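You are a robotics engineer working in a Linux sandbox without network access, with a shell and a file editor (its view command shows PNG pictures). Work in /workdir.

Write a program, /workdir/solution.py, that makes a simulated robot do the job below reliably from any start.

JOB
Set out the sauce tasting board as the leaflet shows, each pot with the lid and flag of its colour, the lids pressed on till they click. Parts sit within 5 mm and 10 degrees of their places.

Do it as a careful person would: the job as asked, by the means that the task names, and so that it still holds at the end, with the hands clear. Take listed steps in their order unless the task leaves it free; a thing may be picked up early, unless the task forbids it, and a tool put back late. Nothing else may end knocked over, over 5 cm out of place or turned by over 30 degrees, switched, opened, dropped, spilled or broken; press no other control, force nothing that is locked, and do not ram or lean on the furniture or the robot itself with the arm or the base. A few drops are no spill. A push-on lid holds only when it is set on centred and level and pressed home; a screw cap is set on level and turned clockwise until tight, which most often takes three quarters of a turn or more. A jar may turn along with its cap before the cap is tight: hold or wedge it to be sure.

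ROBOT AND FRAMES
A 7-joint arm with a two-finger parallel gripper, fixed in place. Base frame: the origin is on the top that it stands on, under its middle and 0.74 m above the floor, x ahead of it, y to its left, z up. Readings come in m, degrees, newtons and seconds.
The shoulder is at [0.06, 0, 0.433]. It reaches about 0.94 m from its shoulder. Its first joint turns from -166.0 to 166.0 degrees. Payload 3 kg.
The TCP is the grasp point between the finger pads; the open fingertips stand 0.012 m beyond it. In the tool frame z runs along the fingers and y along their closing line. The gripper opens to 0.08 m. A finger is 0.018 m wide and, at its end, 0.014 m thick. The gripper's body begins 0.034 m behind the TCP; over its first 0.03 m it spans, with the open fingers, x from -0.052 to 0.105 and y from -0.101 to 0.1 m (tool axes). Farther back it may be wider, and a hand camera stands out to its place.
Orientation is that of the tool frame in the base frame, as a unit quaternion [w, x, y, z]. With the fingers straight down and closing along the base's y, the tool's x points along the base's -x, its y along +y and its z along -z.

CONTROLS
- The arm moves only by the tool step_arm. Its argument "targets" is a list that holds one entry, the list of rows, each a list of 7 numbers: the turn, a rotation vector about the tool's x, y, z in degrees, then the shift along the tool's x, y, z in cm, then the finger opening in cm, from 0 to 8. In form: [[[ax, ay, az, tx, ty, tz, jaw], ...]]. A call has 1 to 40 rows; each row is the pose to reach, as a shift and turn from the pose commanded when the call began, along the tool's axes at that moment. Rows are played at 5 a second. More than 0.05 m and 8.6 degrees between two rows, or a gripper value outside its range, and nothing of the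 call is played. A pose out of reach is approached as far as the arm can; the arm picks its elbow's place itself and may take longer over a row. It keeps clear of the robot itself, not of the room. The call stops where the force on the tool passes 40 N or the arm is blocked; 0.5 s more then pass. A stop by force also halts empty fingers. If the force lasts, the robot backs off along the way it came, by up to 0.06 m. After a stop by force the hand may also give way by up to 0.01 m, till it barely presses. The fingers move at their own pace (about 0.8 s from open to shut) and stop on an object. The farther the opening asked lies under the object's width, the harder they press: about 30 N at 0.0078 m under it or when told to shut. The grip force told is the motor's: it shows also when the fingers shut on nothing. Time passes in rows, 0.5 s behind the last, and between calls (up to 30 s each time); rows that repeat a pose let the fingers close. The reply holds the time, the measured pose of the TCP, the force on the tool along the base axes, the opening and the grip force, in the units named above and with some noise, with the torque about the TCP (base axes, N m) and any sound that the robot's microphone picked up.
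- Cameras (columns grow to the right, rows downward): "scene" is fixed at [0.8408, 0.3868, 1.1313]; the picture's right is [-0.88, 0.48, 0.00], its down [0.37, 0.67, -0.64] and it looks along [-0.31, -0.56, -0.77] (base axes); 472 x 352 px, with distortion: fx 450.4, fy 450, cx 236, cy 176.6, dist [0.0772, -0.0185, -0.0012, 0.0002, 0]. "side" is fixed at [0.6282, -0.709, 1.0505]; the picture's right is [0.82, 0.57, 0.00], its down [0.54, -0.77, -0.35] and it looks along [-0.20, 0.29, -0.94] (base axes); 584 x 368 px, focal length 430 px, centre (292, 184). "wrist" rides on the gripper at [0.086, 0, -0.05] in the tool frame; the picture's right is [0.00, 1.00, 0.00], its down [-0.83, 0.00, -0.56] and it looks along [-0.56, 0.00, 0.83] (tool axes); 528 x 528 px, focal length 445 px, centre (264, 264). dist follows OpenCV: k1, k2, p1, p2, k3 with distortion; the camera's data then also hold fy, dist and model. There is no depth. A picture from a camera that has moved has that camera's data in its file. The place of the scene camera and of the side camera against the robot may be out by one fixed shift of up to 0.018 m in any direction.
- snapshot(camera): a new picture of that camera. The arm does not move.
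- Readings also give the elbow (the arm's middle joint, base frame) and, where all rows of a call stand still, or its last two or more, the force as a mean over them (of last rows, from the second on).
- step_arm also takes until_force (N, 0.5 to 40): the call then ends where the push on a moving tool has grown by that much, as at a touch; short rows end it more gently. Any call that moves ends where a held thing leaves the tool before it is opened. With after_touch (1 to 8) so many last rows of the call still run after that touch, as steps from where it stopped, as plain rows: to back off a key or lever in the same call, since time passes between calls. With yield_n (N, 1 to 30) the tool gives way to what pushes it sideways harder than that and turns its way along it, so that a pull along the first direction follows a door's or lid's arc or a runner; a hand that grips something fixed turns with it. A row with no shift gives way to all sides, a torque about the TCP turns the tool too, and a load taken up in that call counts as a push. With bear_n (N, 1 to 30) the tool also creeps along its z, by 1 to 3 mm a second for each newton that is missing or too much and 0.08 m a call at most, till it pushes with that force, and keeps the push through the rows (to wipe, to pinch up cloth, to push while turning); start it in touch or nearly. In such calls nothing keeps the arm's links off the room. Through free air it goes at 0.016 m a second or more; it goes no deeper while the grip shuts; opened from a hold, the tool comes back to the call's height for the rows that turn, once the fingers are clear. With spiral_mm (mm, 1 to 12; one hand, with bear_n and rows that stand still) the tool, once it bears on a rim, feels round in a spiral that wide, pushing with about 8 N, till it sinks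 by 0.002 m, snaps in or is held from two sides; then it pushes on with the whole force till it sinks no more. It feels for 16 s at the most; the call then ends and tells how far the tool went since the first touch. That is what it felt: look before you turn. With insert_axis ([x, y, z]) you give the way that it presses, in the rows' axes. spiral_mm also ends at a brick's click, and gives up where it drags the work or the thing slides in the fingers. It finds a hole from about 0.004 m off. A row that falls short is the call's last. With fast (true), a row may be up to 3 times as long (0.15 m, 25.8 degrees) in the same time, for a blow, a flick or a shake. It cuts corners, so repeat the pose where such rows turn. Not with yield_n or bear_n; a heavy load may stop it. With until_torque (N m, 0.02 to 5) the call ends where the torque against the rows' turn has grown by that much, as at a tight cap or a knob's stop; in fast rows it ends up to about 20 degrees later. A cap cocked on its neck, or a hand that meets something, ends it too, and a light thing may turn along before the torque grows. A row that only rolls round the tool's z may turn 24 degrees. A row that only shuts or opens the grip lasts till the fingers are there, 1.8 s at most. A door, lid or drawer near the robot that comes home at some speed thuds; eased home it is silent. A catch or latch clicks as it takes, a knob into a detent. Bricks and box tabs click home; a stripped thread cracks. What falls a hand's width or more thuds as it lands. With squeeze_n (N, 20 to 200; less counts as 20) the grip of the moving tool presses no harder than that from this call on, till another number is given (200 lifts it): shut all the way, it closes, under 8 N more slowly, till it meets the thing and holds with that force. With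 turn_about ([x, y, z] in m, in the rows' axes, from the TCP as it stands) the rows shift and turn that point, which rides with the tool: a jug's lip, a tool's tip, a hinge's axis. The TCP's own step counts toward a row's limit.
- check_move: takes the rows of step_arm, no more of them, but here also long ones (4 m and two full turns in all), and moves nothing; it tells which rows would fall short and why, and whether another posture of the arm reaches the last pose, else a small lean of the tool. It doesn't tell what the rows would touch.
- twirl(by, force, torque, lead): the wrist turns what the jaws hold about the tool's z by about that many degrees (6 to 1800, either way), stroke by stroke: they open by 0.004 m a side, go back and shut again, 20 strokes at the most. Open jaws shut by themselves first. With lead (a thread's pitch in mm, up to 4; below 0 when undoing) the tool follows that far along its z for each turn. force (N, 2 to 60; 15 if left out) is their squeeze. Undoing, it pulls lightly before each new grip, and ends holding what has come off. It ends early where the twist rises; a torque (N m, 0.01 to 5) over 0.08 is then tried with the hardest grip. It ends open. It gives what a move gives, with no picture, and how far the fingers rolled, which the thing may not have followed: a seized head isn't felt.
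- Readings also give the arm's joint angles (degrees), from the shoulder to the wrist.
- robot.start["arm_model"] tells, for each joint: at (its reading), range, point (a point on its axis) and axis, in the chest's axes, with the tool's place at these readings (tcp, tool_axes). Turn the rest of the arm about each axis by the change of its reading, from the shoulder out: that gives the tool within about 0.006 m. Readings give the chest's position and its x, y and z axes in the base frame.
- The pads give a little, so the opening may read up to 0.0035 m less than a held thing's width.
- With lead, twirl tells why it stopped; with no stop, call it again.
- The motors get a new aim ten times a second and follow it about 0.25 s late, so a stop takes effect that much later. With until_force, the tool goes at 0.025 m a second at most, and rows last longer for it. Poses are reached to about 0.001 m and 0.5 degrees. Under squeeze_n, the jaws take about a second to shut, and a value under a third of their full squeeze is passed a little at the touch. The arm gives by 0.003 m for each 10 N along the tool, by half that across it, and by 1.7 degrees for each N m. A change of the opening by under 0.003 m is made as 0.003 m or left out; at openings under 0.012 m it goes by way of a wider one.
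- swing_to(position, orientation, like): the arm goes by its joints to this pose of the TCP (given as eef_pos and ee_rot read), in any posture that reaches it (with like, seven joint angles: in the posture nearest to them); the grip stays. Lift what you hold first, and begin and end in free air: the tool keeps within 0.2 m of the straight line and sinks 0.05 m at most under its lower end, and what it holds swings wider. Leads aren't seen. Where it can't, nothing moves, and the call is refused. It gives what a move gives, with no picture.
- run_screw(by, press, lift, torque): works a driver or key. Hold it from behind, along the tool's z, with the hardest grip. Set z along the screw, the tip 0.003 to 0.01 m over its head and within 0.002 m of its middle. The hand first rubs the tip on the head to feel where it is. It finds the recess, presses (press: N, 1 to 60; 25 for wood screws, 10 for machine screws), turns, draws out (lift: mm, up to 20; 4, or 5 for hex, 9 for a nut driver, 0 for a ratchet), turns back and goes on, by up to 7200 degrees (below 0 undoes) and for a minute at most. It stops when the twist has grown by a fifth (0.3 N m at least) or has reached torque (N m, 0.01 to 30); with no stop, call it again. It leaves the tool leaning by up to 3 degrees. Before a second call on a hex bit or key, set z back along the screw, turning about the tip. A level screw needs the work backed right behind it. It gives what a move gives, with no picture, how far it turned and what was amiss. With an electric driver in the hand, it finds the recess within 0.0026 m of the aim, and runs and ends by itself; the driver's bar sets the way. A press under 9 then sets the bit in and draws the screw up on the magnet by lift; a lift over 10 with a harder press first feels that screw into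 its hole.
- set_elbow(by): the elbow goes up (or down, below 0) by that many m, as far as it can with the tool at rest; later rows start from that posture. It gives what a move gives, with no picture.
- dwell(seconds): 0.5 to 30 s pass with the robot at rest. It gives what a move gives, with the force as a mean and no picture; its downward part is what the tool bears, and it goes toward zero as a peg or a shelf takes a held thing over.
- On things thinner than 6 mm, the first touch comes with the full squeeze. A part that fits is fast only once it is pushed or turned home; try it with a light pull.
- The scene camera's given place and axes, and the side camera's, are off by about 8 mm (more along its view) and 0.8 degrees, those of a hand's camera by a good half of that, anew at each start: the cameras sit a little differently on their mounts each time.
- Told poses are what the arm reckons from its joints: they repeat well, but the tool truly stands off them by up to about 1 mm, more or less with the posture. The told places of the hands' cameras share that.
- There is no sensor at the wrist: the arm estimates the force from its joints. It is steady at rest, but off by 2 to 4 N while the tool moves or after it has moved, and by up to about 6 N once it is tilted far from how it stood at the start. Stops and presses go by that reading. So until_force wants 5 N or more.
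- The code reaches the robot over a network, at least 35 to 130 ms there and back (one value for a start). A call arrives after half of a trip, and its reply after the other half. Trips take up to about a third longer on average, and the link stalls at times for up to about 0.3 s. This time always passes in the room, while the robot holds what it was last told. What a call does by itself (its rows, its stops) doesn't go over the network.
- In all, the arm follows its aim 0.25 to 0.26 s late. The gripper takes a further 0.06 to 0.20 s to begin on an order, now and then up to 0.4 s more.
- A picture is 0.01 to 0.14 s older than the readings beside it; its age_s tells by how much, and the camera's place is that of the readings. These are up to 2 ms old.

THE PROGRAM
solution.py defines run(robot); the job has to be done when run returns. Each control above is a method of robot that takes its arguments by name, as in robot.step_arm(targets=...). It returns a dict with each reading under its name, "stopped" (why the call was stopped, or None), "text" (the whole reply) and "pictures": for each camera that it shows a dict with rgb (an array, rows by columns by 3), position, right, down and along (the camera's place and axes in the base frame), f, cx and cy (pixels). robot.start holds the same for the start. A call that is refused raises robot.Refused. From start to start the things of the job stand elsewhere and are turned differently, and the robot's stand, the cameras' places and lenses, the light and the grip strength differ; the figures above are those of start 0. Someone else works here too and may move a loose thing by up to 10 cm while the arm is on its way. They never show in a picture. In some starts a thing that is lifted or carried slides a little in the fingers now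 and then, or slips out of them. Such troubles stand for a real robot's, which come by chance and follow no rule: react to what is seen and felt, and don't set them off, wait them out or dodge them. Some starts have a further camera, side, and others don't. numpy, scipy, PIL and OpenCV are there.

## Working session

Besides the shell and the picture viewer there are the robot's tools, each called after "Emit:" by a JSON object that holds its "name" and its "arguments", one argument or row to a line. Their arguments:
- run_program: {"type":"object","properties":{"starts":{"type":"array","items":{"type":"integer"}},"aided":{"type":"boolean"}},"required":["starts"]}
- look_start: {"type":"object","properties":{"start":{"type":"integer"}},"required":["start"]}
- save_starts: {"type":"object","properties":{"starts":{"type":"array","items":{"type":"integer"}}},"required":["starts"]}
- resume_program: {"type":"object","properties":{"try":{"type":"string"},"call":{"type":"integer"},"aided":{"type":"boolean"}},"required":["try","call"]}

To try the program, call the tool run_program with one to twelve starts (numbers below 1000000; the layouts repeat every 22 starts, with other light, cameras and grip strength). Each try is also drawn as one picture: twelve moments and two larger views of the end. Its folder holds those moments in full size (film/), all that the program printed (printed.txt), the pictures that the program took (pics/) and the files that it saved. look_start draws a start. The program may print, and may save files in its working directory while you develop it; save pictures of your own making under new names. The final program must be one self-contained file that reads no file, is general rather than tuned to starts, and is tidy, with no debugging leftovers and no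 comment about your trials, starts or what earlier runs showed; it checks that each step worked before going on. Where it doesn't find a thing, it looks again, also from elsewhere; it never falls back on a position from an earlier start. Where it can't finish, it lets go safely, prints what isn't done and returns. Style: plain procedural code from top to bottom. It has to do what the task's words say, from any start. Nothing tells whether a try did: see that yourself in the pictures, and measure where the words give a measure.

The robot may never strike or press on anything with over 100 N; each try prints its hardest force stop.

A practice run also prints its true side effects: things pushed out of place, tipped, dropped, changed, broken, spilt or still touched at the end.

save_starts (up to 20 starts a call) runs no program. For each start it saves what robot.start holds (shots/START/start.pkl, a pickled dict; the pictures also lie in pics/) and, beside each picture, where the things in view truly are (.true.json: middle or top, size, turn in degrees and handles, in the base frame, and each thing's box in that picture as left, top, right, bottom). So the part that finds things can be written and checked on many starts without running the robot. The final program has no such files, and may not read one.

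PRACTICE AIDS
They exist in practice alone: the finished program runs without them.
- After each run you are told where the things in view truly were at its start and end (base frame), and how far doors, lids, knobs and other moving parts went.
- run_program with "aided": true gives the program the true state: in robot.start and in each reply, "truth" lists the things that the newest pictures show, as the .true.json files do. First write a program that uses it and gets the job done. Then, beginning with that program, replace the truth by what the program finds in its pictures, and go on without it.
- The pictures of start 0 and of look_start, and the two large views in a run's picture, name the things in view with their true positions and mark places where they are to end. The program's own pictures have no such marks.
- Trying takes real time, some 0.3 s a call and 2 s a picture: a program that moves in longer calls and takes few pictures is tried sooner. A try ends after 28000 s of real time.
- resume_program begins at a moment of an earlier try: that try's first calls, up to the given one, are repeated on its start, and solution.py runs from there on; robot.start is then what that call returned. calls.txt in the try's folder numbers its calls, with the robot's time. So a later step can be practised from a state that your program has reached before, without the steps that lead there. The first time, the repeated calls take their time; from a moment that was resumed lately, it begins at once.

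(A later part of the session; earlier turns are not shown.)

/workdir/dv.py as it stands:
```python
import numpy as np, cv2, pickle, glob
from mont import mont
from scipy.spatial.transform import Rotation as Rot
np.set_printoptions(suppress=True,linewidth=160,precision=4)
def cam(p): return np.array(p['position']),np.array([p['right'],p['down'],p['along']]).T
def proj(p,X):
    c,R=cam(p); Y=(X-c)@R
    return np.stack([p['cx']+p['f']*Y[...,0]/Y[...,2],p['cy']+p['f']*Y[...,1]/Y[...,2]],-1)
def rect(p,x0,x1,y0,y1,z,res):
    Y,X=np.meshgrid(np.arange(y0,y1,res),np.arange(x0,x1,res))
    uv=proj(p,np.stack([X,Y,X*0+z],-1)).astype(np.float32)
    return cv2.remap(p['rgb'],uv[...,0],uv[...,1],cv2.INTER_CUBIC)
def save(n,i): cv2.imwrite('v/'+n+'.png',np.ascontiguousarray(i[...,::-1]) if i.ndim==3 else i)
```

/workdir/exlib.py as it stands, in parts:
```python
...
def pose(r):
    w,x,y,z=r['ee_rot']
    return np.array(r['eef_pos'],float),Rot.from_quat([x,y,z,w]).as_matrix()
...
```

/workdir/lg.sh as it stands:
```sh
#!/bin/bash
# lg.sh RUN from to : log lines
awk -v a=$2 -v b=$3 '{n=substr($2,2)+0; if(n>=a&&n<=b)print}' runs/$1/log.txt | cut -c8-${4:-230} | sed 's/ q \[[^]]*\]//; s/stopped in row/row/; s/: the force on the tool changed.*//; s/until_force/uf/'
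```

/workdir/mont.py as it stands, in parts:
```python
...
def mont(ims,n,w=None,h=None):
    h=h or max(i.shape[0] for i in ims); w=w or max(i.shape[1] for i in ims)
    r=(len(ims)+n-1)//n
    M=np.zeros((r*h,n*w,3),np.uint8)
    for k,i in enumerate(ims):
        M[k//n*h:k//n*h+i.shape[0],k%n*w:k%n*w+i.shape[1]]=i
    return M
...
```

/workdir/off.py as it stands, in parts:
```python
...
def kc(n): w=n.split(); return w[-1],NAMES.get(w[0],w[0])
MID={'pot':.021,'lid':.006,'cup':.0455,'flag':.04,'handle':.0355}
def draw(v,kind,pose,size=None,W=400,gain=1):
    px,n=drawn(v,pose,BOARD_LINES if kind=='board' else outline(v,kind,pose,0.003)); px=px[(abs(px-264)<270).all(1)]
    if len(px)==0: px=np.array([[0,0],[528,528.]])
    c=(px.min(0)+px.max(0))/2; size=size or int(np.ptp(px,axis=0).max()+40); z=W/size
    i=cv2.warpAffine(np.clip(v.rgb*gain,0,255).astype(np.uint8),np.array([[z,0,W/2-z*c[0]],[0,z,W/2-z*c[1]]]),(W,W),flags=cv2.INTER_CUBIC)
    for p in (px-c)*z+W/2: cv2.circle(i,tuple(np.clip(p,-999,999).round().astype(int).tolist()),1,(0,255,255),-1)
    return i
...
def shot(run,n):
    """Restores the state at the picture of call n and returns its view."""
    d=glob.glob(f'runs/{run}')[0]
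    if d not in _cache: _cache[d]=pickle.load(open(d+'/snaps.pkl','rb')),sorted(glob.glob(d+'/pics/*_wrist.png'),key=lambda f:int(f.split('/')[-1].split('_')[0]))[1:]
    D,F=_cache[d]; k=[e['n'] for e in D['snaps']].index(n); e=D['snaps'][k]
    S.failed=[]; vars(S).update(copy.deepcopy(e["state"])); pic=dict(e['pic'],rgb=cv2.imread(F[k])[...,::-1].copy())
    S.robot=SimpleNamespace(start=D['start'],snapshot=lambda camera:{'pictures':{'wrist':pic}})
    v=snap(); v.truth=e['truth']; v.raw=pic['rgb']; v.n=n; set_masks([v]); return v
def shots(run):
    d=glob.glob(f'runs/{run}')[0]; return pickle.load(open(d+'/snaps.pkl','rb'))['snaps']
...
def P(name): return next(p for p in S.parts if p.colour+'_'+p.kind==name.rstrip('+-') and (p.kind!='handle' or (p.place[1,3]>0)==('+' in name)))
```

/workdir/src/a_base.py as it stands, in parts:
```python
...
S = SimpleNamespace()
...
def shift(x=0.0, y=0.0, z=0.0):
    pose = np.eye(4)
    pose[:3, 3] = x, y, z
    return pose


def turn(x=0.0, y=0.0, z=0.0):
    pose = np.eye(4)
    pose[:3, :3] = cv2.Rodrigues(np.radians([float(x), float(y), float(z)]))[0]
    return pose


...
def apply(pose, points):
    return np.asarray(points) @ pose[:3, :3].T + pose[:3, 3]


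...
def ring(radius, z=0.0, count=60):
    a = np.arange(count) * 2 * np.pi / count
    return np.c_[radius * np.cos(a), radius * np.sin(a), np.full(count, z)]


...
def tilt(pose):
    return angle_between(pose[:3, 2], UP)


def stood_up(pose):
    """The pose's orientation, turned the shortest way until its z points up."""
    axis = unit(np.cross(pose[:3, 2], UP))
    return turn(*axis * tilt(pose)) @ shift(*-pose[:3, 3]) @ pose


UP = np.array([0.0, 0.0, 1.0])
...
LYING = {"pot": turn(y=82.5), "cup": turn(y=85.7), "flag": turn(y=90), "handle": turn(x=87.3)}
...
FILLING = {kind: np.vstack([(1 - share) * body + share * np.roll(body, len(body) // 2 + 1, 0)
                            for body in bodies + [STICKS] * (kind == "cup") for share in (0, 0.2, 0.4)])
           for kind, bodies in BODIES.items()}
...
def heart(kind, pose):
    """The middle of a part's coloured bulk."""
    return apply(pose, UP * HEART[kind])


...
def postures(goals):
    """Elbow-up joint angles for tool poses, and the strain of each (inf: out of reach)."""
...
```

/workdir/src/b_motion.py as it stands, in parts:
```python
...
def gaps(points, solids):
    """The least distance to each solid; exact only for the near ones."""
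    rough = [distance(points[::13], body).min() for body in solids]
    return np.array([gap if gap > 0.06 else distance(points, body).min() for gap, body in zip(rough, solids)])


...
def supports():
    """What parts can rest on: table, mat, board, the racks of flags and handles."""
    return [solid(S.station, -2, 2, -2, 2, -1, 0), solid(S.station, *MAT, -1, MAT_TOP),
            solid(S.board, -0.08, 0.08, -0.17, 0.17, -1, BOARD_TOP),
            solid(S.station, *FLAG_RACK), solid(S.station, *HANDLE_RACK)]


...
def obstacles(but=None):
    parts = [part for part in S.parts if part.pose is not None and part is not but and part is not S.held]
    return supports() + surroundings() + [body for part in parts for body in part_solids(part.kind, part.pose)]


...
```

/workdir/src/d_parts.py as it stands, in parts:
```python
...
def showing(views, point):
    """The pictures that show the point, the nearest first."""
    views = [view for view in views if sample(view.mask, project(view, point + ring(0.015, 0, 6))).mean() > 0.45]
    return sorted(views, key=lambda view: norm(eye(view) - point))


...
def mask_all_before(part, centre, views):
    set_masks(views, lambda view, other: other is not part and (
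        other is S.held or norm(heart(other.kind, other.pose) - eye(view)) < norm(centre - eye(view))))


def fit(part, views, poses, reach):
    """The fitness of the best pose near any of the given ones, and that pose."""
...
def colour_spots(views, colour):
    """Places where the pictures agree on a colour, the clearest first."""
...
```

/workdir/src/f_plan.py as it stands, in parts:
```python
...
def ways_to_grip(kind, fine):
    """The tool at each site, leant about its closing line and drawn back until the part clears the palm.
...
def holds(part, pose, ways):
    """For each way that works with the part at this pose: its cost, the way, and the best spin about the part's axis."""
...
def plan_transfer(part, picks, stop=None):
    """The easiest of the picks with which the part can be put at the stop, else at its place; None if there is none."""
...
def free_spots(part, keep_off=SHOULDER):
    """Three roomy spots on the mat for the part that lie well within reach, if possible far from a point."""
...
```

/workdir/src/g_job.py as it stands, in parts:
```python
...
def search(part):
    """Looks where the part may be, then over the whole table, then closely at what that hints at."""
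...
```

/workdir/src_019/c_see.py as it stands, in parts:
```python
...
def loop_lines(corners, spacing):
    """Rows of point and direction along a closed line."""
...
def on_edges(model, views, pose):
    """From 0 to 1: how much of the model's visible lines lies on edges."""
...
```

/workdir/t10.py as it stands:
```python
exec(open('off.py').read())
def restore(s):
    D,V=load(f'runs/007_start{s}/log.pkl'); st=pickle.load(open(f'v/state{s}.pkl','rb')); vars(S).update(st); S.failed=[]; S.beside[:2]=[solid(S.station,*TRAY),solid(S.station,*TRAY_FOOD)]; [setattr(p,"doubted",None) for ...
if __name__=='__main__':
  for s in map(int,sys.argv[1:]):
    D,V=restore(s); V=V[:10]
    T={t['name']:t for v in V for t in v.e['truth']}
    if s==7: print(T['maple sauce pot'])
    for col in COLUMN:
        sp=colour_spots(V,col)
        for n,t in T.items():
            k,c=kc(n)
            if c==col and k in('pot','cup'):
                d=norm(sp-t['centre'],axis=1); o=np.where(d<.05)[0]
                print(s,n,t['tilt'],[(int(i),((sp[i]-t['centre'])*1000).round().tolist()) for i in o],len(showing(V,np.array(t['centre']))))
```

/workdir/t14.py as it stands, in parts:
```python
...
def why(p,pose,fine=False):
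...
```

View /workdir/v/a.png

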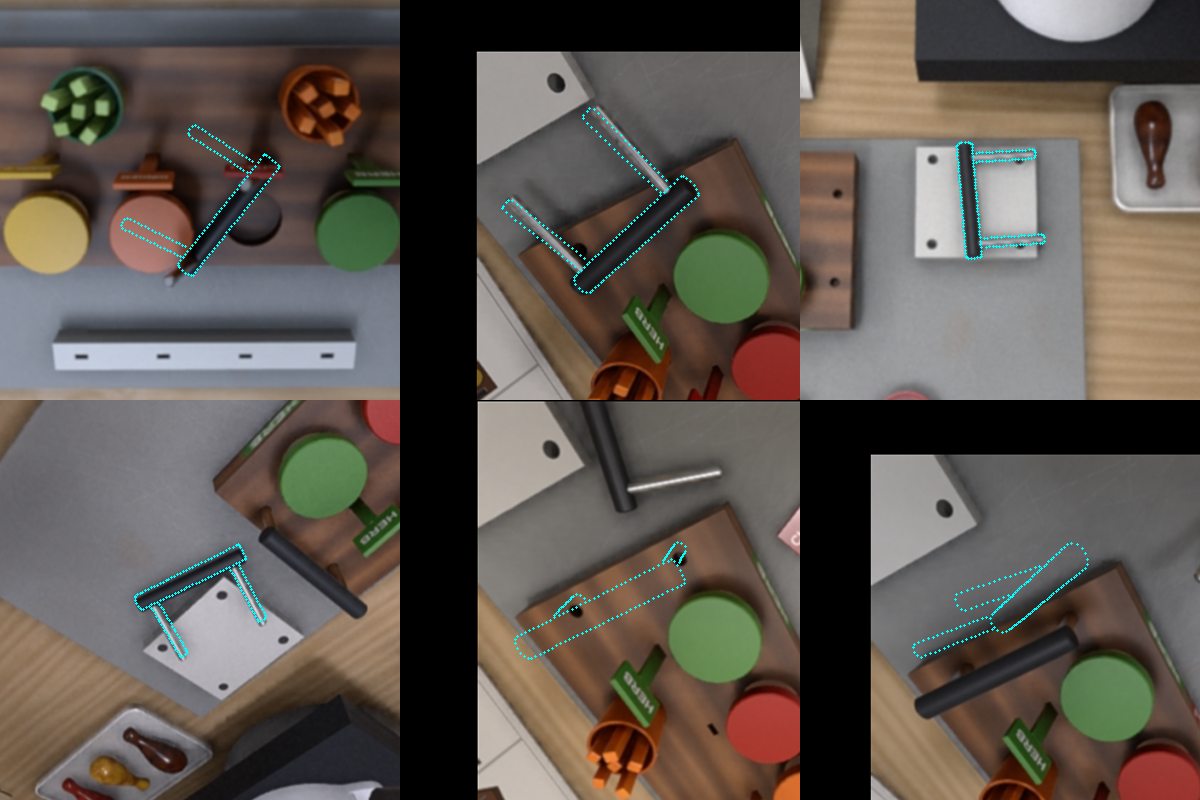

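```bash
cd /workdir && cat > t44.py <<'E'
exec(open('t14.py').read())
for a in sys.argv[1:]:
    run,nm=a.split(':'); run=run.replace('_','_start'); v=shot(run,shots(run)[-1]['n']); p=P(nm)
    W=[w for w in ways_to_grip(p.kind,True) if w.flat]
    print(a,'final puts',[(round(c,1),round(180-tilt(S.board@p.place@s@w.pose)),round((S.board@p.place@s@w.pose)[2,0],1),w.blind) for c,w,s in holds(p,S.board@p.place,W)])
    print(' spots',[apply(inv(S.station),s).round(2) for s in free_spots(p)])
    for spot in free_spots(p):
      o=[]
      for h in range(0,360,30):
        att=turn(z=h)@LYING[p.kind]; pts=apply(att,FILLING[p.kind]); stop=shift(*spot-[*(pts.min(0)+pts.max(0))[:2]/2,pts[:,2].min()])@att
        L=holds(p,stop,ways_to_grip(p.kind,False)); pl=plan_transfer(p,L)
        o.append(f"{h}:{gaps(apply(stop, FILLING[p.kind]), obstacles(but=p)[2:]).min()*1e3:.0f}/{len(L)}/{pl and round(pl.cost)}")
      print('  ',*o)
E
python3 t44.py 020_51:black_handle+ 020_57:black_handle+ | sed 's/np.float64//g'; ./lg.sh 020_start62 1090 1125 170 | grep -v "fit "; ./lg.sh 020_start61 440 475 170 | grep -v "fit [^b]"
```

```text
020_51:black_handle+ final puts []
 spots [array([0.16, 0.21, 0.01]), array([0.16, 0.31, 0.01]), array([-0.06, -0.26,  0.01])]
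   0:33/3/None 30:36/3/None 60:26/7/None 90:34/8/None 120:26/7/None 150:31/5/None 180:41/4/None 210:31/2/None 240:26/0/None 270:34/0/None 300:26/2/None 330:35/2/None
   0:98/4/None 30:91/5/None 60:96/7/None 90:108/8/None 120:96/7/None 150:91/6/None 180:98/8/None 210:91/4/None 240:96/0/None 270:101/0/None 300:96/0/None 330:91/4/None
   0:55/2/None 30:36/2/None 60:31/1/None 90:38/2/None 120:31/1/None 150:39/0/None 180:55/1/None 210:36/2/None 240:31/2/None 270:39/4/None 300:31/6/None 330:36/1/None
020_57:black_handle+ final puts []
 spots [array([0.16, 0.34, 0.01]), array([-0.06, -0.26,  0.01]), array([ 0.03, -0.26,  0.01])]
   0:57/4/None 30:44/5/None 60:33/7/None 90:44/8/None 120:34/8/None 150:40/8/None 180:64/8/None 210:39/7/None 240:34/0/None 270:43/0/None 300:33/0/None 330:45/4/None
   0:44/1/None 30:35/2/None 60:31/1/None 90:37/2/None 120:31/1/None 150:36/0/None 180:42/1/None 210:35/0/None 240:31/0/None 270:38/1/None 300:30/3/None 330:35/1/None
   0:54/1/None 30:35/1/None 60:30/2/None 90:37/1/None 120:30/2/None 150:35/1/None 180:54/2/None 210:35/0/None 240:30/1/None 270:37/2/None 300:30/2/None 330:35/3/None
#1090  confirm black_handle- 0.23 at [224 134 58] tilt 0 err [-0.9 -0.4 -0.4] ttilt 0 moved [-0.3 -0.6 -0.0] inplace
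#1090 == PLAN black_handle+ PARK cost 18.1 lean 23,21 FINE
#1092   . step_ 17  [261.6 491.7 105.1] F [-1 -1 0] w21.0  
#1094  confirm black_handle+ 0.16 at [221 461 40] tilt 84 err [-0.0 0.7 0.0] ttilt 84 moved [-0.2 0.5 -1.2] 
#1095  . step_ 15 {'uf': 9} [260.3 468.4 49.1] F [0 -1 -0] w21.0  
#1096  . step_ 7 {'uf': 5} [260.4 468.9 46.5] F [-1 -2 -1] w21.0 STOP row 6
#1097  . step_ 7 {'squeeze_n': 60} [260.4 468.9 46.5] F [-1 -2 -1] w6.7  
#1098  . step_ 6  [260.7 468.2 86.5] F [-0 -1 -2] w6.7  
#1100   . step_ 22  [372.5 539.5 53.0] F [0 1 -0] w6.7  
#1101  see_held [-1.6 1.2 0.6][4.7 -0.8 1.4] [0.67, 0.67, 0.67, 0.66, 0.65] at [379 499 41] tilt 88 err [0.4 0.0 -1.5] ttilt 89
#1102  . step_ 24 {'uf': 6} [374.2 540.8 27.1] F [-1 -0 2] w6.7 STOP row 11
#1103  . step_ 7  [374.1 540.9 27.6] F [-1 -0 3] w20.9  
#1104  . step_ 6  [352.4 545.3 82.8] F [-1 -1 -0] w20.7  
#1105  confirm black_handle+ 0.21 at [381 501 16] tilt 87 err [0.1 1.5 0.2] ttilt 87 moved [0.1 1.1 0.7] 
#1105 == PLAN black_handle+ final cost 8.9 lean 51,36 
#1107   . step_ 23  [428.4 470.3 139.7] F [-0 1 -0] w20.7  
#1108   . step_ 6  [437.5 460.3 64.1] F [-1 0 -2] w20.7  
#1110  confirm black_handle+ 0.17 at [381 500 16] tilt 87 err [-0.1 0.6 -0.1] ttilt 87 moved [-0.1 -0.9 -0.1] 
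#1111  . step_ 15 {'uf': 9} [390.5 459.7 26.4] F [-0 0 0] w20.7  
#1112  . step_ 8 {'uf': 5} [391.2 460.3 25.4] F [-2 0 0] w20.7 STOP row 5
#1113  . step_ 7 {'squeeze_n': 60} [391.2 460.3 25.5] F [-1 0 0] w6.9  
#1114  . step_ 7  [391.1 459.9 65.4] F [-1 1 -2] w6.9  
#1116    . step_ 25  [256.9 467.0 189.8] F [1 -1 -1] w6.9  
#1117    . step_ 16  [185.0 455.7 111.6] F [-0 -1 0] w6.9  
#1118   see_held [0.3 1.0 -0.5][2.3 0.2 3.0] [0.62, 0.65, 0.56, 0.43, 0.39] at [225 444 101] tilt 0 err [1.3 -2.6 0.2] ttilt 0
#1118   see_board [0.9 -0.5 0.3][0.0 0.0 -0.0] total [0.1 -0.1 0.2][-0.1 -0.1 0.0] 0.77
#1119   . step_ 3 {'uf': 8} [184.9 454.4 111.6] F [-0 -1 -0] w6.9  
#1120   see_held [0.1 -0.1 -0.2][-0.4 -0.1 -0.7] [0.64, 0.64, 0.61, -0.01, 0.59] at [226 446 101] tilt 0 err [1.7 -1.6 0.1] ttilt 0
#1120   see_board [0.1 0.4 0.1][0.0 0.0 -0.0] total [0.1 0.2 0.2][-0.1 -0.1 -0.0] 0.78
#1121   . step_ 29 {'uf': 6} [185.1 454.7 81.3] F [0 -1 -1] w6.9 STOP row 19
#1121   peck 0.5
#1122   . step_ 9 {'uf': 8} [185.5 453.9 111.7] F [-0 -2 -1] w6.9  
#1123   see_held [-0.1 0.2 0.1][-0.5 -0.1 -0.4] [0.6, 0.23, 0.09, -0.02, 0.23] at [227 446 101] tilt 0 err [1.6 -1.2 0.5] ttilt 1
#1123   see_board [0.3 -0.1 0.3][0.0 -0.0 0.0] total [0.4 0.1 0.5][-0.1 -0.1 -0.0] 0.78
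#1124   . step_ 28 {'uf': 6} [185.5 454.7 68.4] F [-0 -2 0] w6.9 STOP row 25
#1124   peck 13.8
#1124  insert black_handle+ pecks 2 
#1125  . step_ 7  [185.5 454.7 68.4] F [-0 -2 -0] w20.9  
#440 see_board [-0.0 0.2 0.1][-0.0 -0.0 0.0] total [0.0 0.1 0.3][-0.0 0.0 -0.0] 0.83
#440  . fit black_handle- 1 -0.55 at [311 -129 -24] tilt 1 err [-76.5 -5.5 -39.9] ttilt 87
#440  . fit black_handle- 1 -0.52 at [151 -153 76] tilt 4 err [-174.4 49.4 18.2] ttilt 4
#440  . fit black_handle- 1 -0.55 at [305 -17 2] tilt 6 err [-82.5 106.3 -14.5] ttilt 87
#440  . fit black_handle+ 1 0.22 at [325 -204 59] tilt 6 err [-0.3 -1.7 0.8] ttilt 4
#440  . fit black_handle- 894 0.12 at [387 -125 22] tilt 98 err [-0.6 -1.5 6.1] ttilt 87
#440 find_parts 3 lost: []
#440 == PLAN black_handle- PARK cost 17.0 lean 3,9 FINE
#442   . step_ 17  [400.3 -83.3 90.5] F [1 -1 2] w21.1  
#444  !confirm black_handle- -0.15 LOST was at [387 -125 23] tilt 98 err [-0.6 -1.5 7.0] ttilt 87 
#446  . step_ 25  [401.9 -65.8 282.5] F [0 -1 0] w79.9  
#447  . step_ 17  [395.5 -50.0 281.8] F [3 -2 0] w79.9  
#448  swing
#449   . step_ 3  [420.6 -57.1 300.4] F [-1 -1 0] w79.9  
#450   . swing   [379.3 -123.3 299.9] F [0 1 -1] w79.9  
#451  . step_ 3  [377.4 -122.1 292.3] F [-0 1 0] w79.9  
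#454  . step_ 16  [344.0 -236.1 265.1] F [1 -0 1] w79.9  
#455 see_board [0.3 -0.2 -0.2][-0.0 0.0 0.0] total [0.4 -0.1 0.1][-0.1 0.0 -0.0] 0.81
#455  . fit black_handle- 1 -0.55 at [374 -172 -12] tilt 2 err [-13.6 -49.0 -27.9] ttilt 87
#455  . fit black_handle- 1 -0.55 at [313 -163 32] tilt 3 err [-11.6 39.0 -25.6] ttilt 4
#455  . fit black_handle- 1 -0.55 at [290 -185 -20] tilt 0 err [-34.5 17.3 -77.7] ttilt 4
#455  . fit black_handle- 1 -0.55 at [356 -283 -10] tilt 1 err [31.1 -81.1 -68.3] ttilt 4
#455  . fit black_handle+ 1 0.20 at [325 -202 58] tilt 3 err [-0.0 -0.4 -0.2] ttilt 4
#455  . fit black_handle- 894 0.11 at [387 -124 22] tilt 103 err [-0.6 -0.9 5.9] ttilt 87
#455 find_parts 3 lost: []
#455 == PLAN black_handle- PARK cost 18.2 lean 1,15 FINE
#457   . step_ 19  [400.5 -87.6 94.5] F [0 -1 -0] w20.7  
#459  confirm black_handle- -0.11 at [387 -124 24] tilt 103 err [-0.6 -0.9 7.9] ttilt 87 moved [0.0 0.0 0.0] 
#460  . step_ 14 {'uf': 9} [401.2 -87.6 34.3] F [0 -0 2] w20.7  
#461  . step_ 8 {'uf': 5} [402.0 -87.7 29.4] F [1 -0 2] w20.7  
#462  . step_ 7 {'squeeze_n': 60} [403.5 -88.2 32.3] F [1 0 2] w0.0 STOP row 1: the force on the tool passed its limit at 4
#463  . step_ 7 {'squeeze_n': 60} [403.5 -88.2 32.3] F [0 0 2] w0.0  
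#463  !lose black_handle-
#464  . step_ 7  [403.5 -88.2 32.3] F [0 0 1] w12.9  
#465  . step_ 7  [401.8 -88.2 92.2] F [1 0 -2] w12.9  
#467  . step_ 19  [432.2 -17.5 298.4] F [1 -1 0] w79.9  
#468  swing
#469   . step_ 2  [432.3 -17.5 300.6] F [1 -1 -0] w79.9  
#470   . swing   [421.3 -92.1 308.4] F [-0 1 -2] w79.9  
#471  . step_ 3  [421.1 -91.7 309.2] F [-0 0 -2] w79.9  
#474  . step_ 16  [398.1 -209.4 281.5] F [1 -0 1] w79.9  
#475 see_board [0.2 0.2 0.2][0.0 0.0 0.1] total [0.5 0.1 0.3][-0.1 0.1 0.1] 0.77
#475  . fit black_handle- 1 -0.55 at [371 -176 -13] tilt 3 err [-15.9 -50.7 -29.5] ttilt 87
#475  . fit black_handle- 1 0.20 at [325 -202 58] tilt 4 err [0.2 -0.3 0.2] ttilt 4
#475  . fit black_handle+ 1 -0.37 at [322 -206 59] tilt 8 err [-2.6 -3.6 0.7] ttilt 4
#475  . fit black_handle+ 1 -0.55 at [371 -176 -14] tilt 3 err [-15.9 -50.6 -29.6] ttilt 87
#475  . fit black_handle+ 1 0.20 at [325 -202 58] tilt 4 err [0.2 -0.3 0.2] ttilt 4
#475 find_parts 3 lost: []
#475 == PLAN black_handle- final cost 3.2 lean 6,6 
```

```bash
cd /workdir && cat > t45.py <<'E'
exec(open('t14.py').read())
run='020_start51'; v=shot(run,shots(run)[-1]['n']); p=P('black_handle+')
_w=ways_to_grip
ways_to_grip=lambda k,f:[w for w in _w(k,f) if w.flat]
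why(p,S.board@p.place,True)
for w in ways_to_grip('handle',False):
  for s in (0,180):
    t=S.board@p.place@turn(z=s)@w.pose; j,st=postures([t]); print(t[:3,3].round(3),t[:3,2].round(2),'cam',t[2,0].round(2),j[0].round(),st.round(1))
E
python3 t45.py
```

```text
 unreachable 9 reachable 19
  way18 b36 spin0 lean36 strain0.8 tips glid 15 palm gflag 30
  way19 b42 spin0 lean42 strain0.6 tips board 15 palm gflag 34
  way20 b48 spin0 lean48 strain0.3 tips board 13 palm hrack 26
  way21 b54 spin0 lean54 strain0.1 tips board 12 palm hrack 18
[ 0.23 -0.22  0.06] [-0.    0.87 -0.5 ] cam -0.87 [ -67.   42.    2.  133.   23.   64. -176.] [0.]
[ 0.32 -0.19  0.06] [ 0.   -0.87 -0.5 ] cam -0.87 [ 69.  80. -32. 157.  40.  -7.  99.] [inf]
[ 0.23 -0.22  0.06] [-0.    0.74 -0.67] cam -0.74 [ -64.   35.    3.  142.   25.   50. -176.] [0.]
[ 0.32 -0.19  0.06] [-0.   -0.74 -0.67] cam -0.74 [ 49.  67. -31. 160.  36. -21.  87.] [0.3]
[ 0.23 -0.21  0.07] [-0.    0.59 -0.81] cam -0.59 [ -63.   29.    5.  150.   28.   36. -176.] [0.]
[ 0.32 -0.19  0.07] [-0.   -0.59 -0.81] cam -0.59 [ 31.  54. -30. 163.  24. -28.  80.] [0.8]
[ 0.23 -0.19  0.07] [-0.   -0.59 -0.81] cam 0.59 [   7.   57.  -14.  169.   33.  -50. -113.] [inf]
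[ 0.32 -0.21  0.07] [-0.    0.59 -0.81] cam 0.59 [-53.  32.   5. 142.  33.  39.  10.] [0.]
[ 0.23 -0.19  0.06] [-0.   -0.74 -0.67] cam 0.74 [  18.   66.  -10.  163.   53.  -50. -113.] [inf]
[ 0.32 -0.22  0.06] [-0.    0.74 -0.67] cam 0.74 [-56.  37.   4. 135.  31.  54.   9.] [0.]
[ 0.23 -0.19  0.06] [ 0.   -0.87 -0.5 ] cam 0.87 [  18.   74.   -4.  154.   73.  -56. -123.] [inf]
[ 0.32 -0.22  0.06] [-0.    0.87 -0.5 ] cam 0.87 [-59.  44.   3. 126.  30.  67.   8.] [0.]
[ 0.32 -0.22  0.06] [-0.    0.87 -0.5 ] cam -0.87 [ -59.   44.    3.  126.   30.   67. -172.] [0.]
[ 0.23 -0.19  0.06] [ 0.   -0.87 -0.5 ] cam -0.87 [ 18.  74.  -4. 154.  73. -56.  57.] [inf]
[ 0.32 -0.22  0.06] [-0.    0.74 -0.67] cam -0.74 [ -56.   37.    4.  134.   31.   54. -171.] [0.]
[ 0.23 -0.19  0.06] [-0.   -0.74 -0.67] cam -0.74 [ 18.  66. -10. 163.  53. -50.  67.] [inf]
[ 0.32 -0.21  0.07] [-0.    0.59 -0.81] cam -0.59 [ -53.   32.    5.  142.   33.   39. -170.] [0.]
[ 0.23 -0.19  0.07] [-0.   -0.59 -0.81] cam -0.59 [  7.  57. -14. 169.  33. -50.  67.] [inf]
[ 0.32 -0.19  0.07] [-0.   -0.59 -0.81] cam 0.59 [  31.   54.  -30.  163.   24.  -28. -100.] [0.8]
[ 0.23 -0.21  0.07] [-0.    0.59 -0.81] cam 0.59 [-63.  29.   5. 150.  28.  36.   4.] [0.]
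[ 0.32 -0.19  0.06] [-0.   -0.74 -0.67] cam 0.74 [ 49.  67. -32. 160.  36. -21. -92.] [0.3]
[ 0.23 -0.22  0.06] [-0.    0.74 -0.67] cam 0.74 [-64.  35.   3. 142.  25.  50.   4.] [0.]
[ 0.32 -0.19  0.06] [ 0.   -0.87 -0.5 ] cam 0.87 [ 69.  80. -32. 157.  40.  -7. -81.] [inf]
[ 0.23 -0.22  0.06] [-0.    0.87 -0.5 ] cam 0.87 [-67.  42.   2. 133.  23.  64.   4.] [0.]
```

```bash
cd /workdir
grep -n "fit yellow_lid\|confirm yellow_lid" runs/020_start52/log.txt | sed -n 1,8p | cut -c1-150;  grep -n "fit orange_lid\|confirm orange_lid" runs/020_start55/log.txt | sed -n 1,8p | cut -c1-150; grep -n "fit red_lid\|confirm red_lid" runs/020_start57/log.txt | sed -n 1,8p | cut -c1-150; grep -n "fit orange_lid\|confirm orange_lid" runs/020_start62/log.txt | sed -n 1,10p | cut -c1-150
```

```text
14:  36.1 #31  . fit yellow_lid 19 0.21 at [173 405 16] tilt 1 err [-0.2 0.3 0.2] ttilt 0
220: 375.7 #190  confirm yellow_lid 0.14 at [173 404 16] tilt 0 err [0.2 -1.3 0.0] ttilt 0 moved [0.4 -1.6 0.0] 
241: 413.7 #210  . fit yellow_lid 19 0.18 at [335 452 28] tilt 24 err [-0.3 -0.7 0.7] ttilt 155
251: 425.3 #214  confirm yellow_lid 0.05 at [335 451 28] tilt 25 err [0.2 -1.9 0.7] ttilt 155 moved [0.4 -1.1 0.3] 
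343: 607.8 #277  . fit yellow_lid 19 0.20 at [670 261 18] tilt 2 err [0.1 -0.1 2.0] ttilt 180
350: 614.9 #281  confirm yellow_lid 0.13 at [670 261 16] tilt 0 err [0.4 0.4 0.0] ttilt 180 moved [0.4 0.5 0.0] 
388: 675.8 #306  confirm yellow_lid 0.01 at [519 367 63] tilt 0 err [-2.6 5.8 -7.1] ttilt 180 moved [1.4 -0.1 0.1] inplace
394: 687.4 #312   confirm yellow_lid 0.07 at [519 367 63] tilt 0 err [0.3 4.0 -7.1] ttilt 180 moved [-0.1 0.2 0.0] inplace
20:  47.4 #34  . fit orange_lid 19 0.15 at [455 202 17] tilt 1 err [-0.1 0.2 0.6] ttilt 0
143: 253.1 #120  confirm orange_lid 0.12 at [455 202 16] tilt 0 err [-0.0 0.5 0.0] ttilt 0 moved [0.1 0.3 0.0] 
164: 285.7 #139  . fit orange_lid 19 0.16 at [457 167 18] tilt 4 err [-0.6 -0.3 2.4] ttilt 180
264: 421.7 #218  confirm orange_lid 0.04 at [457 167 18] tilt 0 err [-0.6 -0.1 2.1] ttilt 180 moved [0.1 0.2 -0.4] 
321: 524.3 #253  confirm orange_lid 0.02 at [499 -55 62] tilt 0 err [4.2 0.4 -8.2] ttilt 180 moved [-5.1 0.9 -0.5] 
328: 536.3 #262  . fit orange_lid 19 -0.28 at [433 -13 31] tilt 8 err [-61.6 42.1 -38.6] ttilt 180
329: 536.3 #262  . fit orange_lid 19 -0.50 at [366 -52 29] tilt 14 err [-128.7 3.3 -41.5] ttilt 180
330: 536.3 #262  . fit orange_lid 19 -0.47 at [457 -140 37] tilt 17 err [-38.5 -85.0 -33.3] ttilt 180
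25:  45.0 #33  . fit red_lid 19 0.19 at [352 7 15] tilt 1 err [0.0 0.1 -0.8] ttilt 0
187: 346.3 #157  confirm red_lid 0.13 at [353 7 16] tilt 0 err [0.6 0.1 0.0] ttilt 0 moved [0.6 -0.0 0.0] 
206: 377.6 #175  . fit red_lid 19 0.17 at [392 -237 17] tilt 3 err [-0.5 -0.2 1.3] ttilt 180
302: 528.1 #252  . fit red_lid 1 0.18 at [392 -237 17] tilt 1 err [-0.6 -0.3 1.3] ttilt 180
331: 567.4 #274  . fit red_lid 1 0.18 at [392 -238 18] tilt 1 err [-0.6 -0.9 1.7] ttilt 180
364: 638.2 #303  . fit red_lid 1 0.19 at [393 -237 17] tilt 2 err [-0.4 -0.1 0.6] ttilt 180
396: 684.8 #313  . fit red_lid 1 0.18 at [392 -238 17] tilt 2 err [-0.6 -0.6 1.4] ttilt 180
422: 728.5 #323  . fit red_lid 1 0.15 at [394 -238 16] tilt 4 err [0.5 -0.6 0.1] ttilt 180
19:  48.4 #33  . fit orange_lid 19 0.16 at [448 437 14] tilt 17 err [0.9 -1.2 0.2] ttilt 17
231: 385.9 #189  confirm orange_lid 0.12 at [448 437 14] tilt 17 err [0.5 -0.9 0.2] ttilt 17 moved [-0.4 0.3 -0.1] 
251: 419.8 #208  . fit orange_lid 19 0.16 at [351 281 28] tilt 24 err [0.4 -0.5 1.4] ttilt 156
306: 500.9 #249  confirm orange_lid 0.08 at [351 281 27] tilt 24 err [-0.1 -0.6 0.3] ttilt 156 moved [-0.5 -0.1 -0.1] 
427: 793.5 #323  . fit orange_lid 19 0.19 at [332 570 18] tilt 1 err [0.5 -0.3 1.8] ttilt 180
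435: 800.3 #327  confirm orange_lid 0.13 at [331 570 16] tilt 0 err [-0.2 -0.4 0.0] ttilt 180 moved [-0.7 -0.0 0.0] 
556:1093.9 #401  . fit orange_lid 19 0.19 at [382 501 18] tilt 1 err [0.8 -0.8 1.6] ttilt 180
564:1099.9 #405  confirm orange_lid 0.14 at [381 502 16] tilt 0 err [0.2 -0.3 0.0] ttilt 180 moved [-0.6 0.6 0.0] 
692:1402.6 #481  . fit orange_lid 19 -0.45 at [173 352 39] tilt 24 err [-98.5 98.5 -30.9] ttilt 180
693:1402.6 #481  . fit orange_lid 19 -0.40 at [174 209 37] tilt 23 err [-97.8 -43.9 -32.6] ttilt 180
```

```bash
cd /workdir && cat > t46.py <<'E'
exec(open('off.py').read())
ims=[]
for a in sys.argv[1:]:
    run,n,nm=a.split(':'); run=run.replace('_','_start'); N=[e['n'] for e in shots(run)]
    v=shot(run,int(n)); p=P(nm); pose=p.pose
    ims.append(draw(v,p.kind,pose,W=300))
save('a',mont(ims,4))
E
python3 t46.py 020_52:214:yellow_lid 020_52:281:yellow_lid 020_55:218:orange_lid 020_62:249:orange_lid 020_62:327:orange_lid 020_52:190:yellow_lid 020_55:120:orange_lid 020_57:157:red_lid
```

```text
(no output)
```

View /workdir/v/a.png

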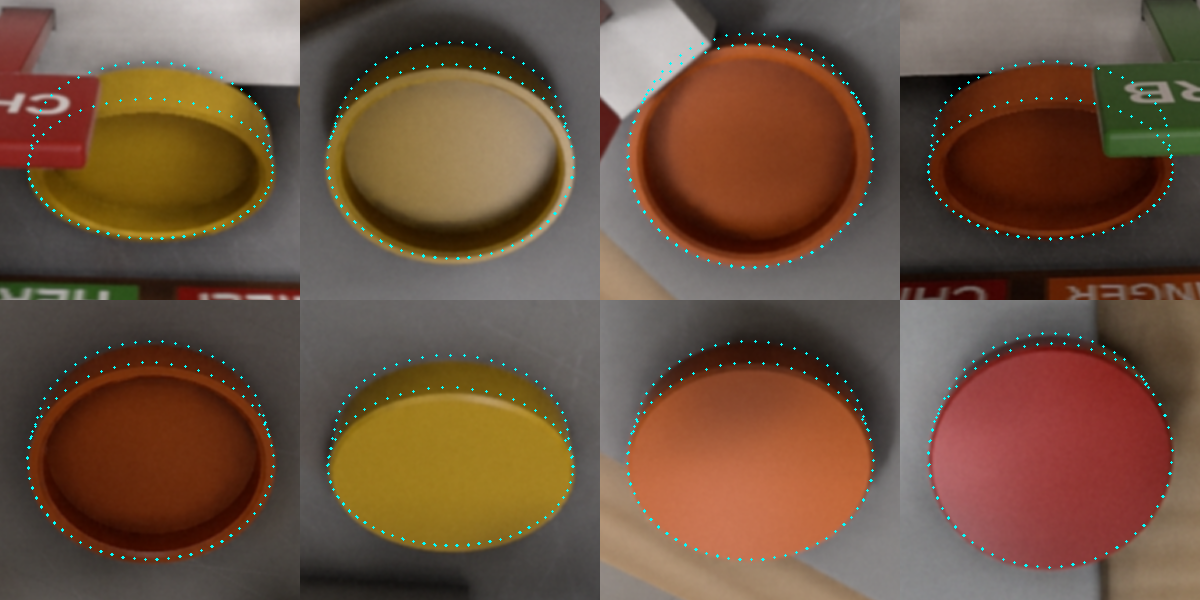

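```bash
cd /workdir && ./lg.sh 020_start50 88 99 170; cat > t47.py <<'E'
exec(open('off.py').read())
import re
RIM=loop_lines(ring(0.0255,0.0105),0.003)
res={}
for d in sorted(glob.glob('runs/020*')+glob.glob('runs/019*')):
    run=d[5:]; SN=shots(run); N=[e['n'] for e in SN]; cnt=0
    for l in open(d+'/log.txt'):
        m=re.search(r'#(\d+) +(confirm|\. fit) (\w+_lid) (?:\d+ )?(\S+) at \[([^\]]*)\] tilt (\d+) err \[([^\]]*)\] ttilt (\d+)',l)
        if not m or float(m[4])<0 or max(abs(float(x)) for x in m[7].split())>3: continue
        n=int(m[1]); k=max(i for i in range(len(N)) if N[i]<=n)
        if k+1>=len(N): continue
        up=int(m[8])<90
        if up and m[2]!='confirm':
            cnt+=1
            if cnt>8: continue
        shot(run,N[k+1]); p=P(m[3]); pose=p.pose
        if pose is None or norm(apply(pose,UP*.006)*1e3-np.array(m[5].split(),float))>4: continue
        V=[shot(run,x) for x in N[k-(0 if m[2]=='confirm' else 8 if k<11 else 2):k+1]]; p=P(m[3]); c=heart('lid',pose); mask_all_before(p,c,V); V=showing(V,c)[:6]
        s=max(on_edges(lambda v,a:RIM,V,pose@shift(z=z)) for z in (0,.001))
        res.setdefault((m[2],up),[]).append((round(float(s),2),run[2:]+':%d'%n))
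for k,v in res.items(): v.sort(); print(k,len(v),v[:4],v[-4:])
E
python3 t47.py
```

```text
#88  confirm orange_pot 0.19 at [317 -397 43] tilt 0 err [0.4 0.3 0.4] ttilt 0 moved [0.3 -0.5 0.5] inplace
#88 == PLAN red_pot final cost 0.4 lean 24,0 
#90   . step_ 9  [533.6 -508.8 94.4] F [1 -0 0] w63.9  
#92  confirm red_pot 0.08 at [504 -510 27] tilt 23 err [0.2 -0.5 0.2] ttilt 24 moved [0.2 -0.5 -0.1] 
#93  . step_ 14 {'uf': 9} [509.3 -509.1 39.1] F [2 -1 0] w63.9  
#94  . step_ 7 {'squeeze_n': 20} [509.4 -509.0 39.1] F [2 -1 0] w50.7  
#95  . step_ 6  [509.0 -509.3 79.1] F [-0 -1 -2] w50.7  
#97    . step_ 15  [504.7 -504.4 142.0] F [-0 -2 -1] w30.6 !STOP row 3: the held thing left the tool; the commanded pose is n
#97    !lose red_pot
#97   !travel failed
#97  !insert red_pot pecks -1 
#98  . step_ 7  [504.7 -504.6 142.1] F [-0 -2 -1] w43.8  
#99  . step_ 7  [528.3 -504.6 197.5] F [-0 -2 -0] w43.8  
('. fit', True) 138 [(0.11, '0_start59:218'), (0.18, '0_start57:33'), (0.2, '0_start62:323'), (0.21, '0_start62:401')] [(0.76, '9_start14:31'), (0.79, '0_start55:34'), (0.79, '0_start63:94'), (0.83, '0_start55:34')]
('confirm', True) 142 [(-0.04, '0_start48:224'), (-0.04, '0_start57:213'), (-0.02, '0_start51:227'), (-0.02, '0_start55:180')] [(0.15, '9_start14:179'), (0.16, '9_start8:148'), (0.17, '0_start63:323'), (0.23, '0_start63:306')]
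('. fit', False) 40 [(0.65, '0_start57:629'), (0.66, '0_start57:175'), (0.66, '0_start57:323'), (0.67, '0_start57:415')] [(0.77, '0_start62:536'), (0.77, '0_start62:615'), (0.79, '0_start55:808'), (0.81, '0_start52:675')]
('confirm', False) 24 [(0.44, '0_start62:249'), (0.48, '0_start52:214'), (0.59, '0_start62:485'), (0.62, '0_start62:405')] [(0.71, '0_start55:218'), (0.71, '0_start55:477'), (0.72, '0_start57:490'), (0.73, '0_start57:500')]
```

```bash
cd /workdir && cat t5.py; grep -h "fit black" runs/020_start{50,63,55}/log.txt | awk '{for(i=1;i<=NF;i++) if($i=="at" && $(i-1)>-0.1) print}' | cut -c8-130 | head -50; grep "orange_flag" runs/020_start63/log.txt | head -30 | cut -c8-130 | awk '{for(i=1;i<=NF;i++) if($i=="at" && $(i-1)>-0.25) print}'
```

```text
exec(open('off.py').read())
fit0=fit
def fit(part,*a):
    t=time.time(); r=fit0(part,*a); os.environ.get('V') and print(part.colour,part.kind,len(a[1]),heart(part.kind,a[1][0])*1000,round(r[0],2),round(time.time()-t,1)); part.log=getattr(part,'log','')+f' {r[0]:.2f}'; return r
for s in map(int,sys.argv[1:]):
    D,V=load(f'runs/007_start{s}/log.pkl'); V=V[:10]; t0=time.time()
    c=V[0].tool@LENS; look_at=lambda *a:V[:1]
    m,S.board=spot_board(c[:3,3]-c[:3,2]*c[2,3]/c[2,2]); ok=calibrate(V); assert ok,m; S.station=shift(z=-S.board[2,3])@S.board
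    P=apply(S.board,grid(.09,.14,-.37,.37,.01,.01,.01)); S.grey=np.median(np.vstack([sample(v.rgb,project(v,P))[sample(v.mask,project(v,P))>.9] for v in V]),0)
    L=leaflet_solid(V); S.beside=[solid(S.station,*TRAY),solid(S.station,*TRAY_FOOD),L]; f=inv(S.station)@inv(L.inverse)@shift(.072,0,-.15)@turn(y=30)
    t1=time.time(); find_parts(V)
    print(s,f'{m:.2f}',ok,S.board[:3,3]*1000,'leaf',f[:3,3]*1000,rotvec(f)[2].round(1),f'{t1-t0:.1f}s {time.time()-t1:.1f}s')
    T={(t['name'],round(t['centre'][1]*30),round(t['centre'][0]*30)):t for v in V for t in v.e['truth']}
    o=[]
    for p in S.parts:
        if p.pose is None: print('   MISSING',p.colour,p.kind,p.log); continue
        m=apply(p.pose,UP*MID[p.kind]); t=min((t for t in T.values() if kc(t['name'])==(p.kind,p.colour)),key=lambda t:norm(t['centre']-m)); d=(m-t['centre'])*1000
        if norm(d)>2.5 or abs(tilt(p.pose)-t['tilt'])>4: print('   BAD',p.colour,p.kind,d,round(tilt(p.pose)),t['tilt'],p.log)
        else: o.append(p.colour[0]+p.kind[0].upper()+p.log)
    print('  ',' '.join(o).replace('0.','.'))
    pickle.dump({k:v for k,v in vars(S).items() if k!='robot'},open(f'v/state{s}.pkl','wb'))
#33  . fit black_handle- 1 0.18 at [238 -40 46] tilt 1 err [-0.0 0.2 -0.4] ttilt 0
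#33  . fit black_handle+ 1 0.25 at [238 -119 46] tilt 1 err [-0.3 0.6 -0.4] ttilt 0
#56  . fit black_handle+ 1 0.20 at [238 -120 45] tilt 2 err [0.1 -0.4 -1.0] ttilt 0
#137  . fit black_handle- 1 0.20 at [238 -40 47] tilt 1 err [-0.1 0.3 0.6] ttilt 0
#137  . fit black_handle+ 1 0.28 at [238 -119 46] tilt 1 err [-0.3 0.5 -0.2] ttilt 0
#148  . fit black_handle- 1 0.27 at [238 -40 46] tilt 2 err [-0.2 0.2 -0.1] ttilt 0
#204  . fit black_handle- 1 0.20 at [238 -40 46] tilt 1 err [0.3 -0.1 0.4] ttilt 0
#204  . fit black_handle+ 1 0.28 at [238 -120 46] tilt 2 err [0.2 0.2 -0.2] ttilt 0
#225  . fit black_handle- 1 0.27 at [238 -40 46] tilt 2 err [-0.4 -0.2 -0.4] ttilt 0
#450  . fit black_handle+ 1 0.24 at [238 -119 46] tilt 1 err [-0.1 0.7 -0.5] ttilt 0
#450  . fit black_handle- 894 -0.06 at [297 -365 51] tilt 107 err [-11.0 -14.6 -18.6] ttilt 162
#450  . fit black_handle- 894 -0.05 at [297 -365 51] tilt 107 err [-11.1 -14.5 -18.5] ttilt 162
#480  . fit black_handle+ 1 0.29 at [238 -120 46] tilt 1 err [-0.3 0.3 -0.4] ttilt 0
#480  . fit black_handle- 894 0.04 at [297 -364 53] tilt 110 err [-11.1 -14.1 -17.3] ttilt 162
#480  . fit black_handle- 894 -0.07 at [412 -428 58] tilt 163 err [103.6 -77.8 -12.5] ttilt 162
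#504  . fit black_handle- 1 0.24 at [275 -205 58] tilt 1 err [-0.8 -1.1 0.4] ttilt 0
#534  . fit black_handle+ 1 0.19 at [275 -204 58] tilt 1 err [-1.0 0.0 -0.5] ttilt 0
#534  . fit black_handle- 894 0.03 at [297 -364 52] tilt 109 err [-11.0 -14.1 -17.6] ttilt 162
#534  . fit black_handle- 894 -0.06 at [413 -418 59] tilt 166 err [105.0 -68.3 -11.4] ttilt 162
#564  . fit black_handle+ 1 0.19 at [275 -204 58] tilt 1 err [-0.8 0.1 -0.4] ttilt 0
#564  . fit black_handle- 1 0.04 at [297 -364 52] tilt 110 err [-10.9 -13.8 -17.5] ttilt 162
#33  . fit black_handle- 1 0.20 at [238 -41 45] tilt 1 err [0.5 -0.8 -0.9] ttilt 0
#33  . fit black_handle+ 1 0.27 at [238 -121 45] tilt 1 err [0.4 -0.7 -1.4] ttilt 0
#44  . fit black_handle+ 1 0.27 at [238 -121 44] tilt 2 err [-0.4 -0.9 -1.9] ttilt 0
#94  . fit black_handle- 1 0.21 at [238 -40 45] tilt 1 err [0.1 -0.5 -0.5] ttilt 0
#94  . fit black_handle+ 1 0.29 at [239 -121 45] tilt 1 err [0.5 -0.7 -0.9] ttilt 0
#104  . fit black_handle+ 1 0.26 at [238 -121 44] tilt 2 err [-0.0 -1.1 -1.8] ttilt 0
#124  . fit black_handle+ 1 0.19 at [238 -121 44] tilt 1 err [-0.1 -1.1 -1.5] ttilt 0
#554  . fit black_handle+ 1 0.22 at [276 -205 57] tilt 2 err [-0.2 -0.5 -0.9] ttilt 0
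#554  . fit black_handle- 894 -0.00 at [457 -226 46] tilt 164 err [14.2 9.9 15.5] ttilt 120
#554  . fit black_handle- 894 0.03 at [290 -176 65] tilt 141 err [14.0 27.7 6.6] ttilt 0
#584  . fit black_handle+ 1 0.22 at [276 -205 57] tilt 1 err [0.2 -1.0 -1.3] ttilt 0
#584  . fit black_handle- 894 0.04 at [448 -234 36] tilt 136 err [5.3 1.8 5.3] ttilt 120
#34  . fit black_handle- 1 0.26 at [253 84 46] tilt 1 err [-0.5 -0.4 0.3] ttilt 0
#34  . fit black_handle+ 1 0.04 at [249 77 46] tilt 4 err [-3.9 -7.0 0.4] ttilt 0
#156  . fit black_handle- 1 0.21 at [253 84 45] tilt 2 err [-0.3 -0.5 -1.2] ttilt 0
#808  . fit black_handle- 894 0.03 at [443 136 29] tilt 114 err [0.8 0.3 -1.1] ttilt 118
#808  . fit black_handle- 894 -0.02 at [599 -13 57] tilt 169 err [157.4 -148.6 27.1] ttilt 118
#808  . fit black_handle- 894 -0.04 at [562 28 50] tilt 166 err [119.6 -107.9 20.2] ttilt 118
#808  . fit black_handle+ 894 -0.02 at [599 -13 57] tilt 169 err [157.4 -148.6 27.1] ttilt 118
#808  . fit black_handle+ 894 -0.04 at [562 28 50] tilt 166 err [119.6 -107.9 20.2] ttilt 118
#818  . fit black_handle- 1 0.11 at [442 136 31] tilt 118 err [-0.1 -0.2 0.8] ttilt 118
#818  . fit black_handle+ 894 -0.08 at [598 -15 59] tilt 166 err [156.3 -150.9 29.5] ttilt 118
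#828  . fit black_handle- 1 0.08 at [442 135 31] tilt 119 err [-0.1 -0.5 0.7] ttilt 118
#828  . fit black_handle+ 894 0.11 at [557 27 50] tilt 161 err [115.0 -108.8 19.8] ttilt 118
#914  . fit black_handle- 894 0.28 at [588 -290 45] tilt 0 err [-0.3 -0.6 -0.6] ttilt 0
#959  . fit black_handle- 1 0.20 at [558 -170 58] tilt 1 err [-0.5 0.6 -0.4] ttilt 0
#959  . fit black_handle+ 1 -0.06 at [557 26 54] tilt 163 err [-2.3 197.3 -3.7] ttilt 0
#959  . fit black_handle+ 894 -0.02 at [600 -15 53] tilt 164 err [41.0 155.9 -5.0] ttilt 0
#959  . fit black_handle+ 894 -0.04 at [546 45 52] tilt 167 err [-13.0 215.8 -6.1] ttilt 0
#33  . fit orange_flag 1 -0.10 at [446 -464 47] tilt 7 err [5.6 -2.5 -2.7] ttilt 0
#33  . fit orange_flag 894 -0.09 at [79 -306 70] tilt 70 err [-360.8 155.6 20.1] ttilt 0
#33  . fit orange_flag 894 -0.11 at [357 -337 34] tilt 70 err [-83.0 125.2 -16.3] ttilt 0
#44  . fit orange_flag 1 -0.24 at [156 123 51] tilt 10 err [-283.9 584.9 0.7] ttilt 0
#44  . fit orange_flag 894 -0.18 at [181 71 29] tilt 126 err [-259.2 532.8 -20.7] ttilt 0
#44  . fit orange_flag 894 -0.24 at [305 -263 60] tilt 128 err [-134.9 199.3 10.3] ttilt 0
```

```bash
cd /workdir && cat > t48.py <<'E'
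exec(open('off.py').read())
run,n,nm=sys.argv[1].split(':'); run=run.replace('_','_start'); N=[e['n'] for e in shots(run)]; k=max(i for i in range(len(N)) if N[i]<=int(n))
V=[shot(run,x) for x in N[k-int(sys.argv[2])+1:k+1]]; shot(run,N[min(k+1,len(N)-1)]); p=P(nm); p.pose=None
T=[t for v in V for t in v.truth if kc(t['name'])==(p.kind,p.colour)]; T={tuple(np.round(t['centre'],2)):t for t in T}
sp=colour_spots(V,p.colour); known=obstacles()[len(supports()):]; sp=[s for s in sp if gaps(s[None],known).min()>.004]
print(len(sp),[(s*1e3).round() for s in sp[:12]]); ims=[]
for t in T.values():
    c=np.array(t['centre']); print('true',c,t['tilt'],'spots',[(i,((s-c)*1e3).round()) for i,s in enumerate(sp) if norm(s-c)<.07])
    pose=shift(*c)@stood_up(S.station)@shift(z=-MID[p.kind]); mask_all_before(p,heart(p.kind,pose),V); W=showing(V,heart(p.kind,pose))[:6]
    print(len(W),fit(p,V,[pose],.006)[0]); ims+=[draw(v,p.kind,pose,size=170,W=220) for v in W]
save('a',mont(ims,6))
E
python3 t48.py 020_55:34:black_handle+ 9; cp v/a.png v/b.png; python3 t48.py 020_63:33:orange_flag 9; python3 -c "
import cv2,numpy as np
a=cv2.imread('v/a.png');b=cv2.imread('v/b.png');w=max(a.shape[1],b.shape[1]);f=lambda x:np.pad(x,((0,0),(0,w-x.shape[1]),(0,0)));cv2.imwrite('v/a.png',np.vstack([f(b),f(a)]))"
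```

```text
12 [array([ 618., -244.,    2.]), array([155., 113.,  20.]), array([615., -14.,   2.]), array([530.,  71.,   2.]), array([183.,  64.,   2.]), array([604., -25., 104.]), array([275.,  50., 104.]), array([ 671., -268.,  104.]), array([335.,  74.,  26.]), array([325.,  57.,   2.]), array([293.,  25.,   2.]), array([685.,   0.,   8.])]
true [0.25 0.08 0.05] 0 spots []
4 0.27185130697714244
true [0.2  0.14 0.05] 0 spots [(1, array([-42., -27., -26.]))]
4 0.1940616667557924
27 [array([ 481., -146.,    2.]), array([ 300., -796.,    2.]), array([  71., -311.,   80.]), array([ 326., -401.,   50.]), array([ 221., -296.,   38.]), array([ 326., -466.,   50.]), array([ 321., -331.,   50.]), array([ 221., -431.,   44.]), array([ 306., -356.,    2.]), array([ 316., -261.,   50.]), array([ 481., -406.,  104.]), array([ 316., -436.,    2.])]
true [ 0.44 -0.46  0.05] 0 spots []
6 0.17620221244633238
```

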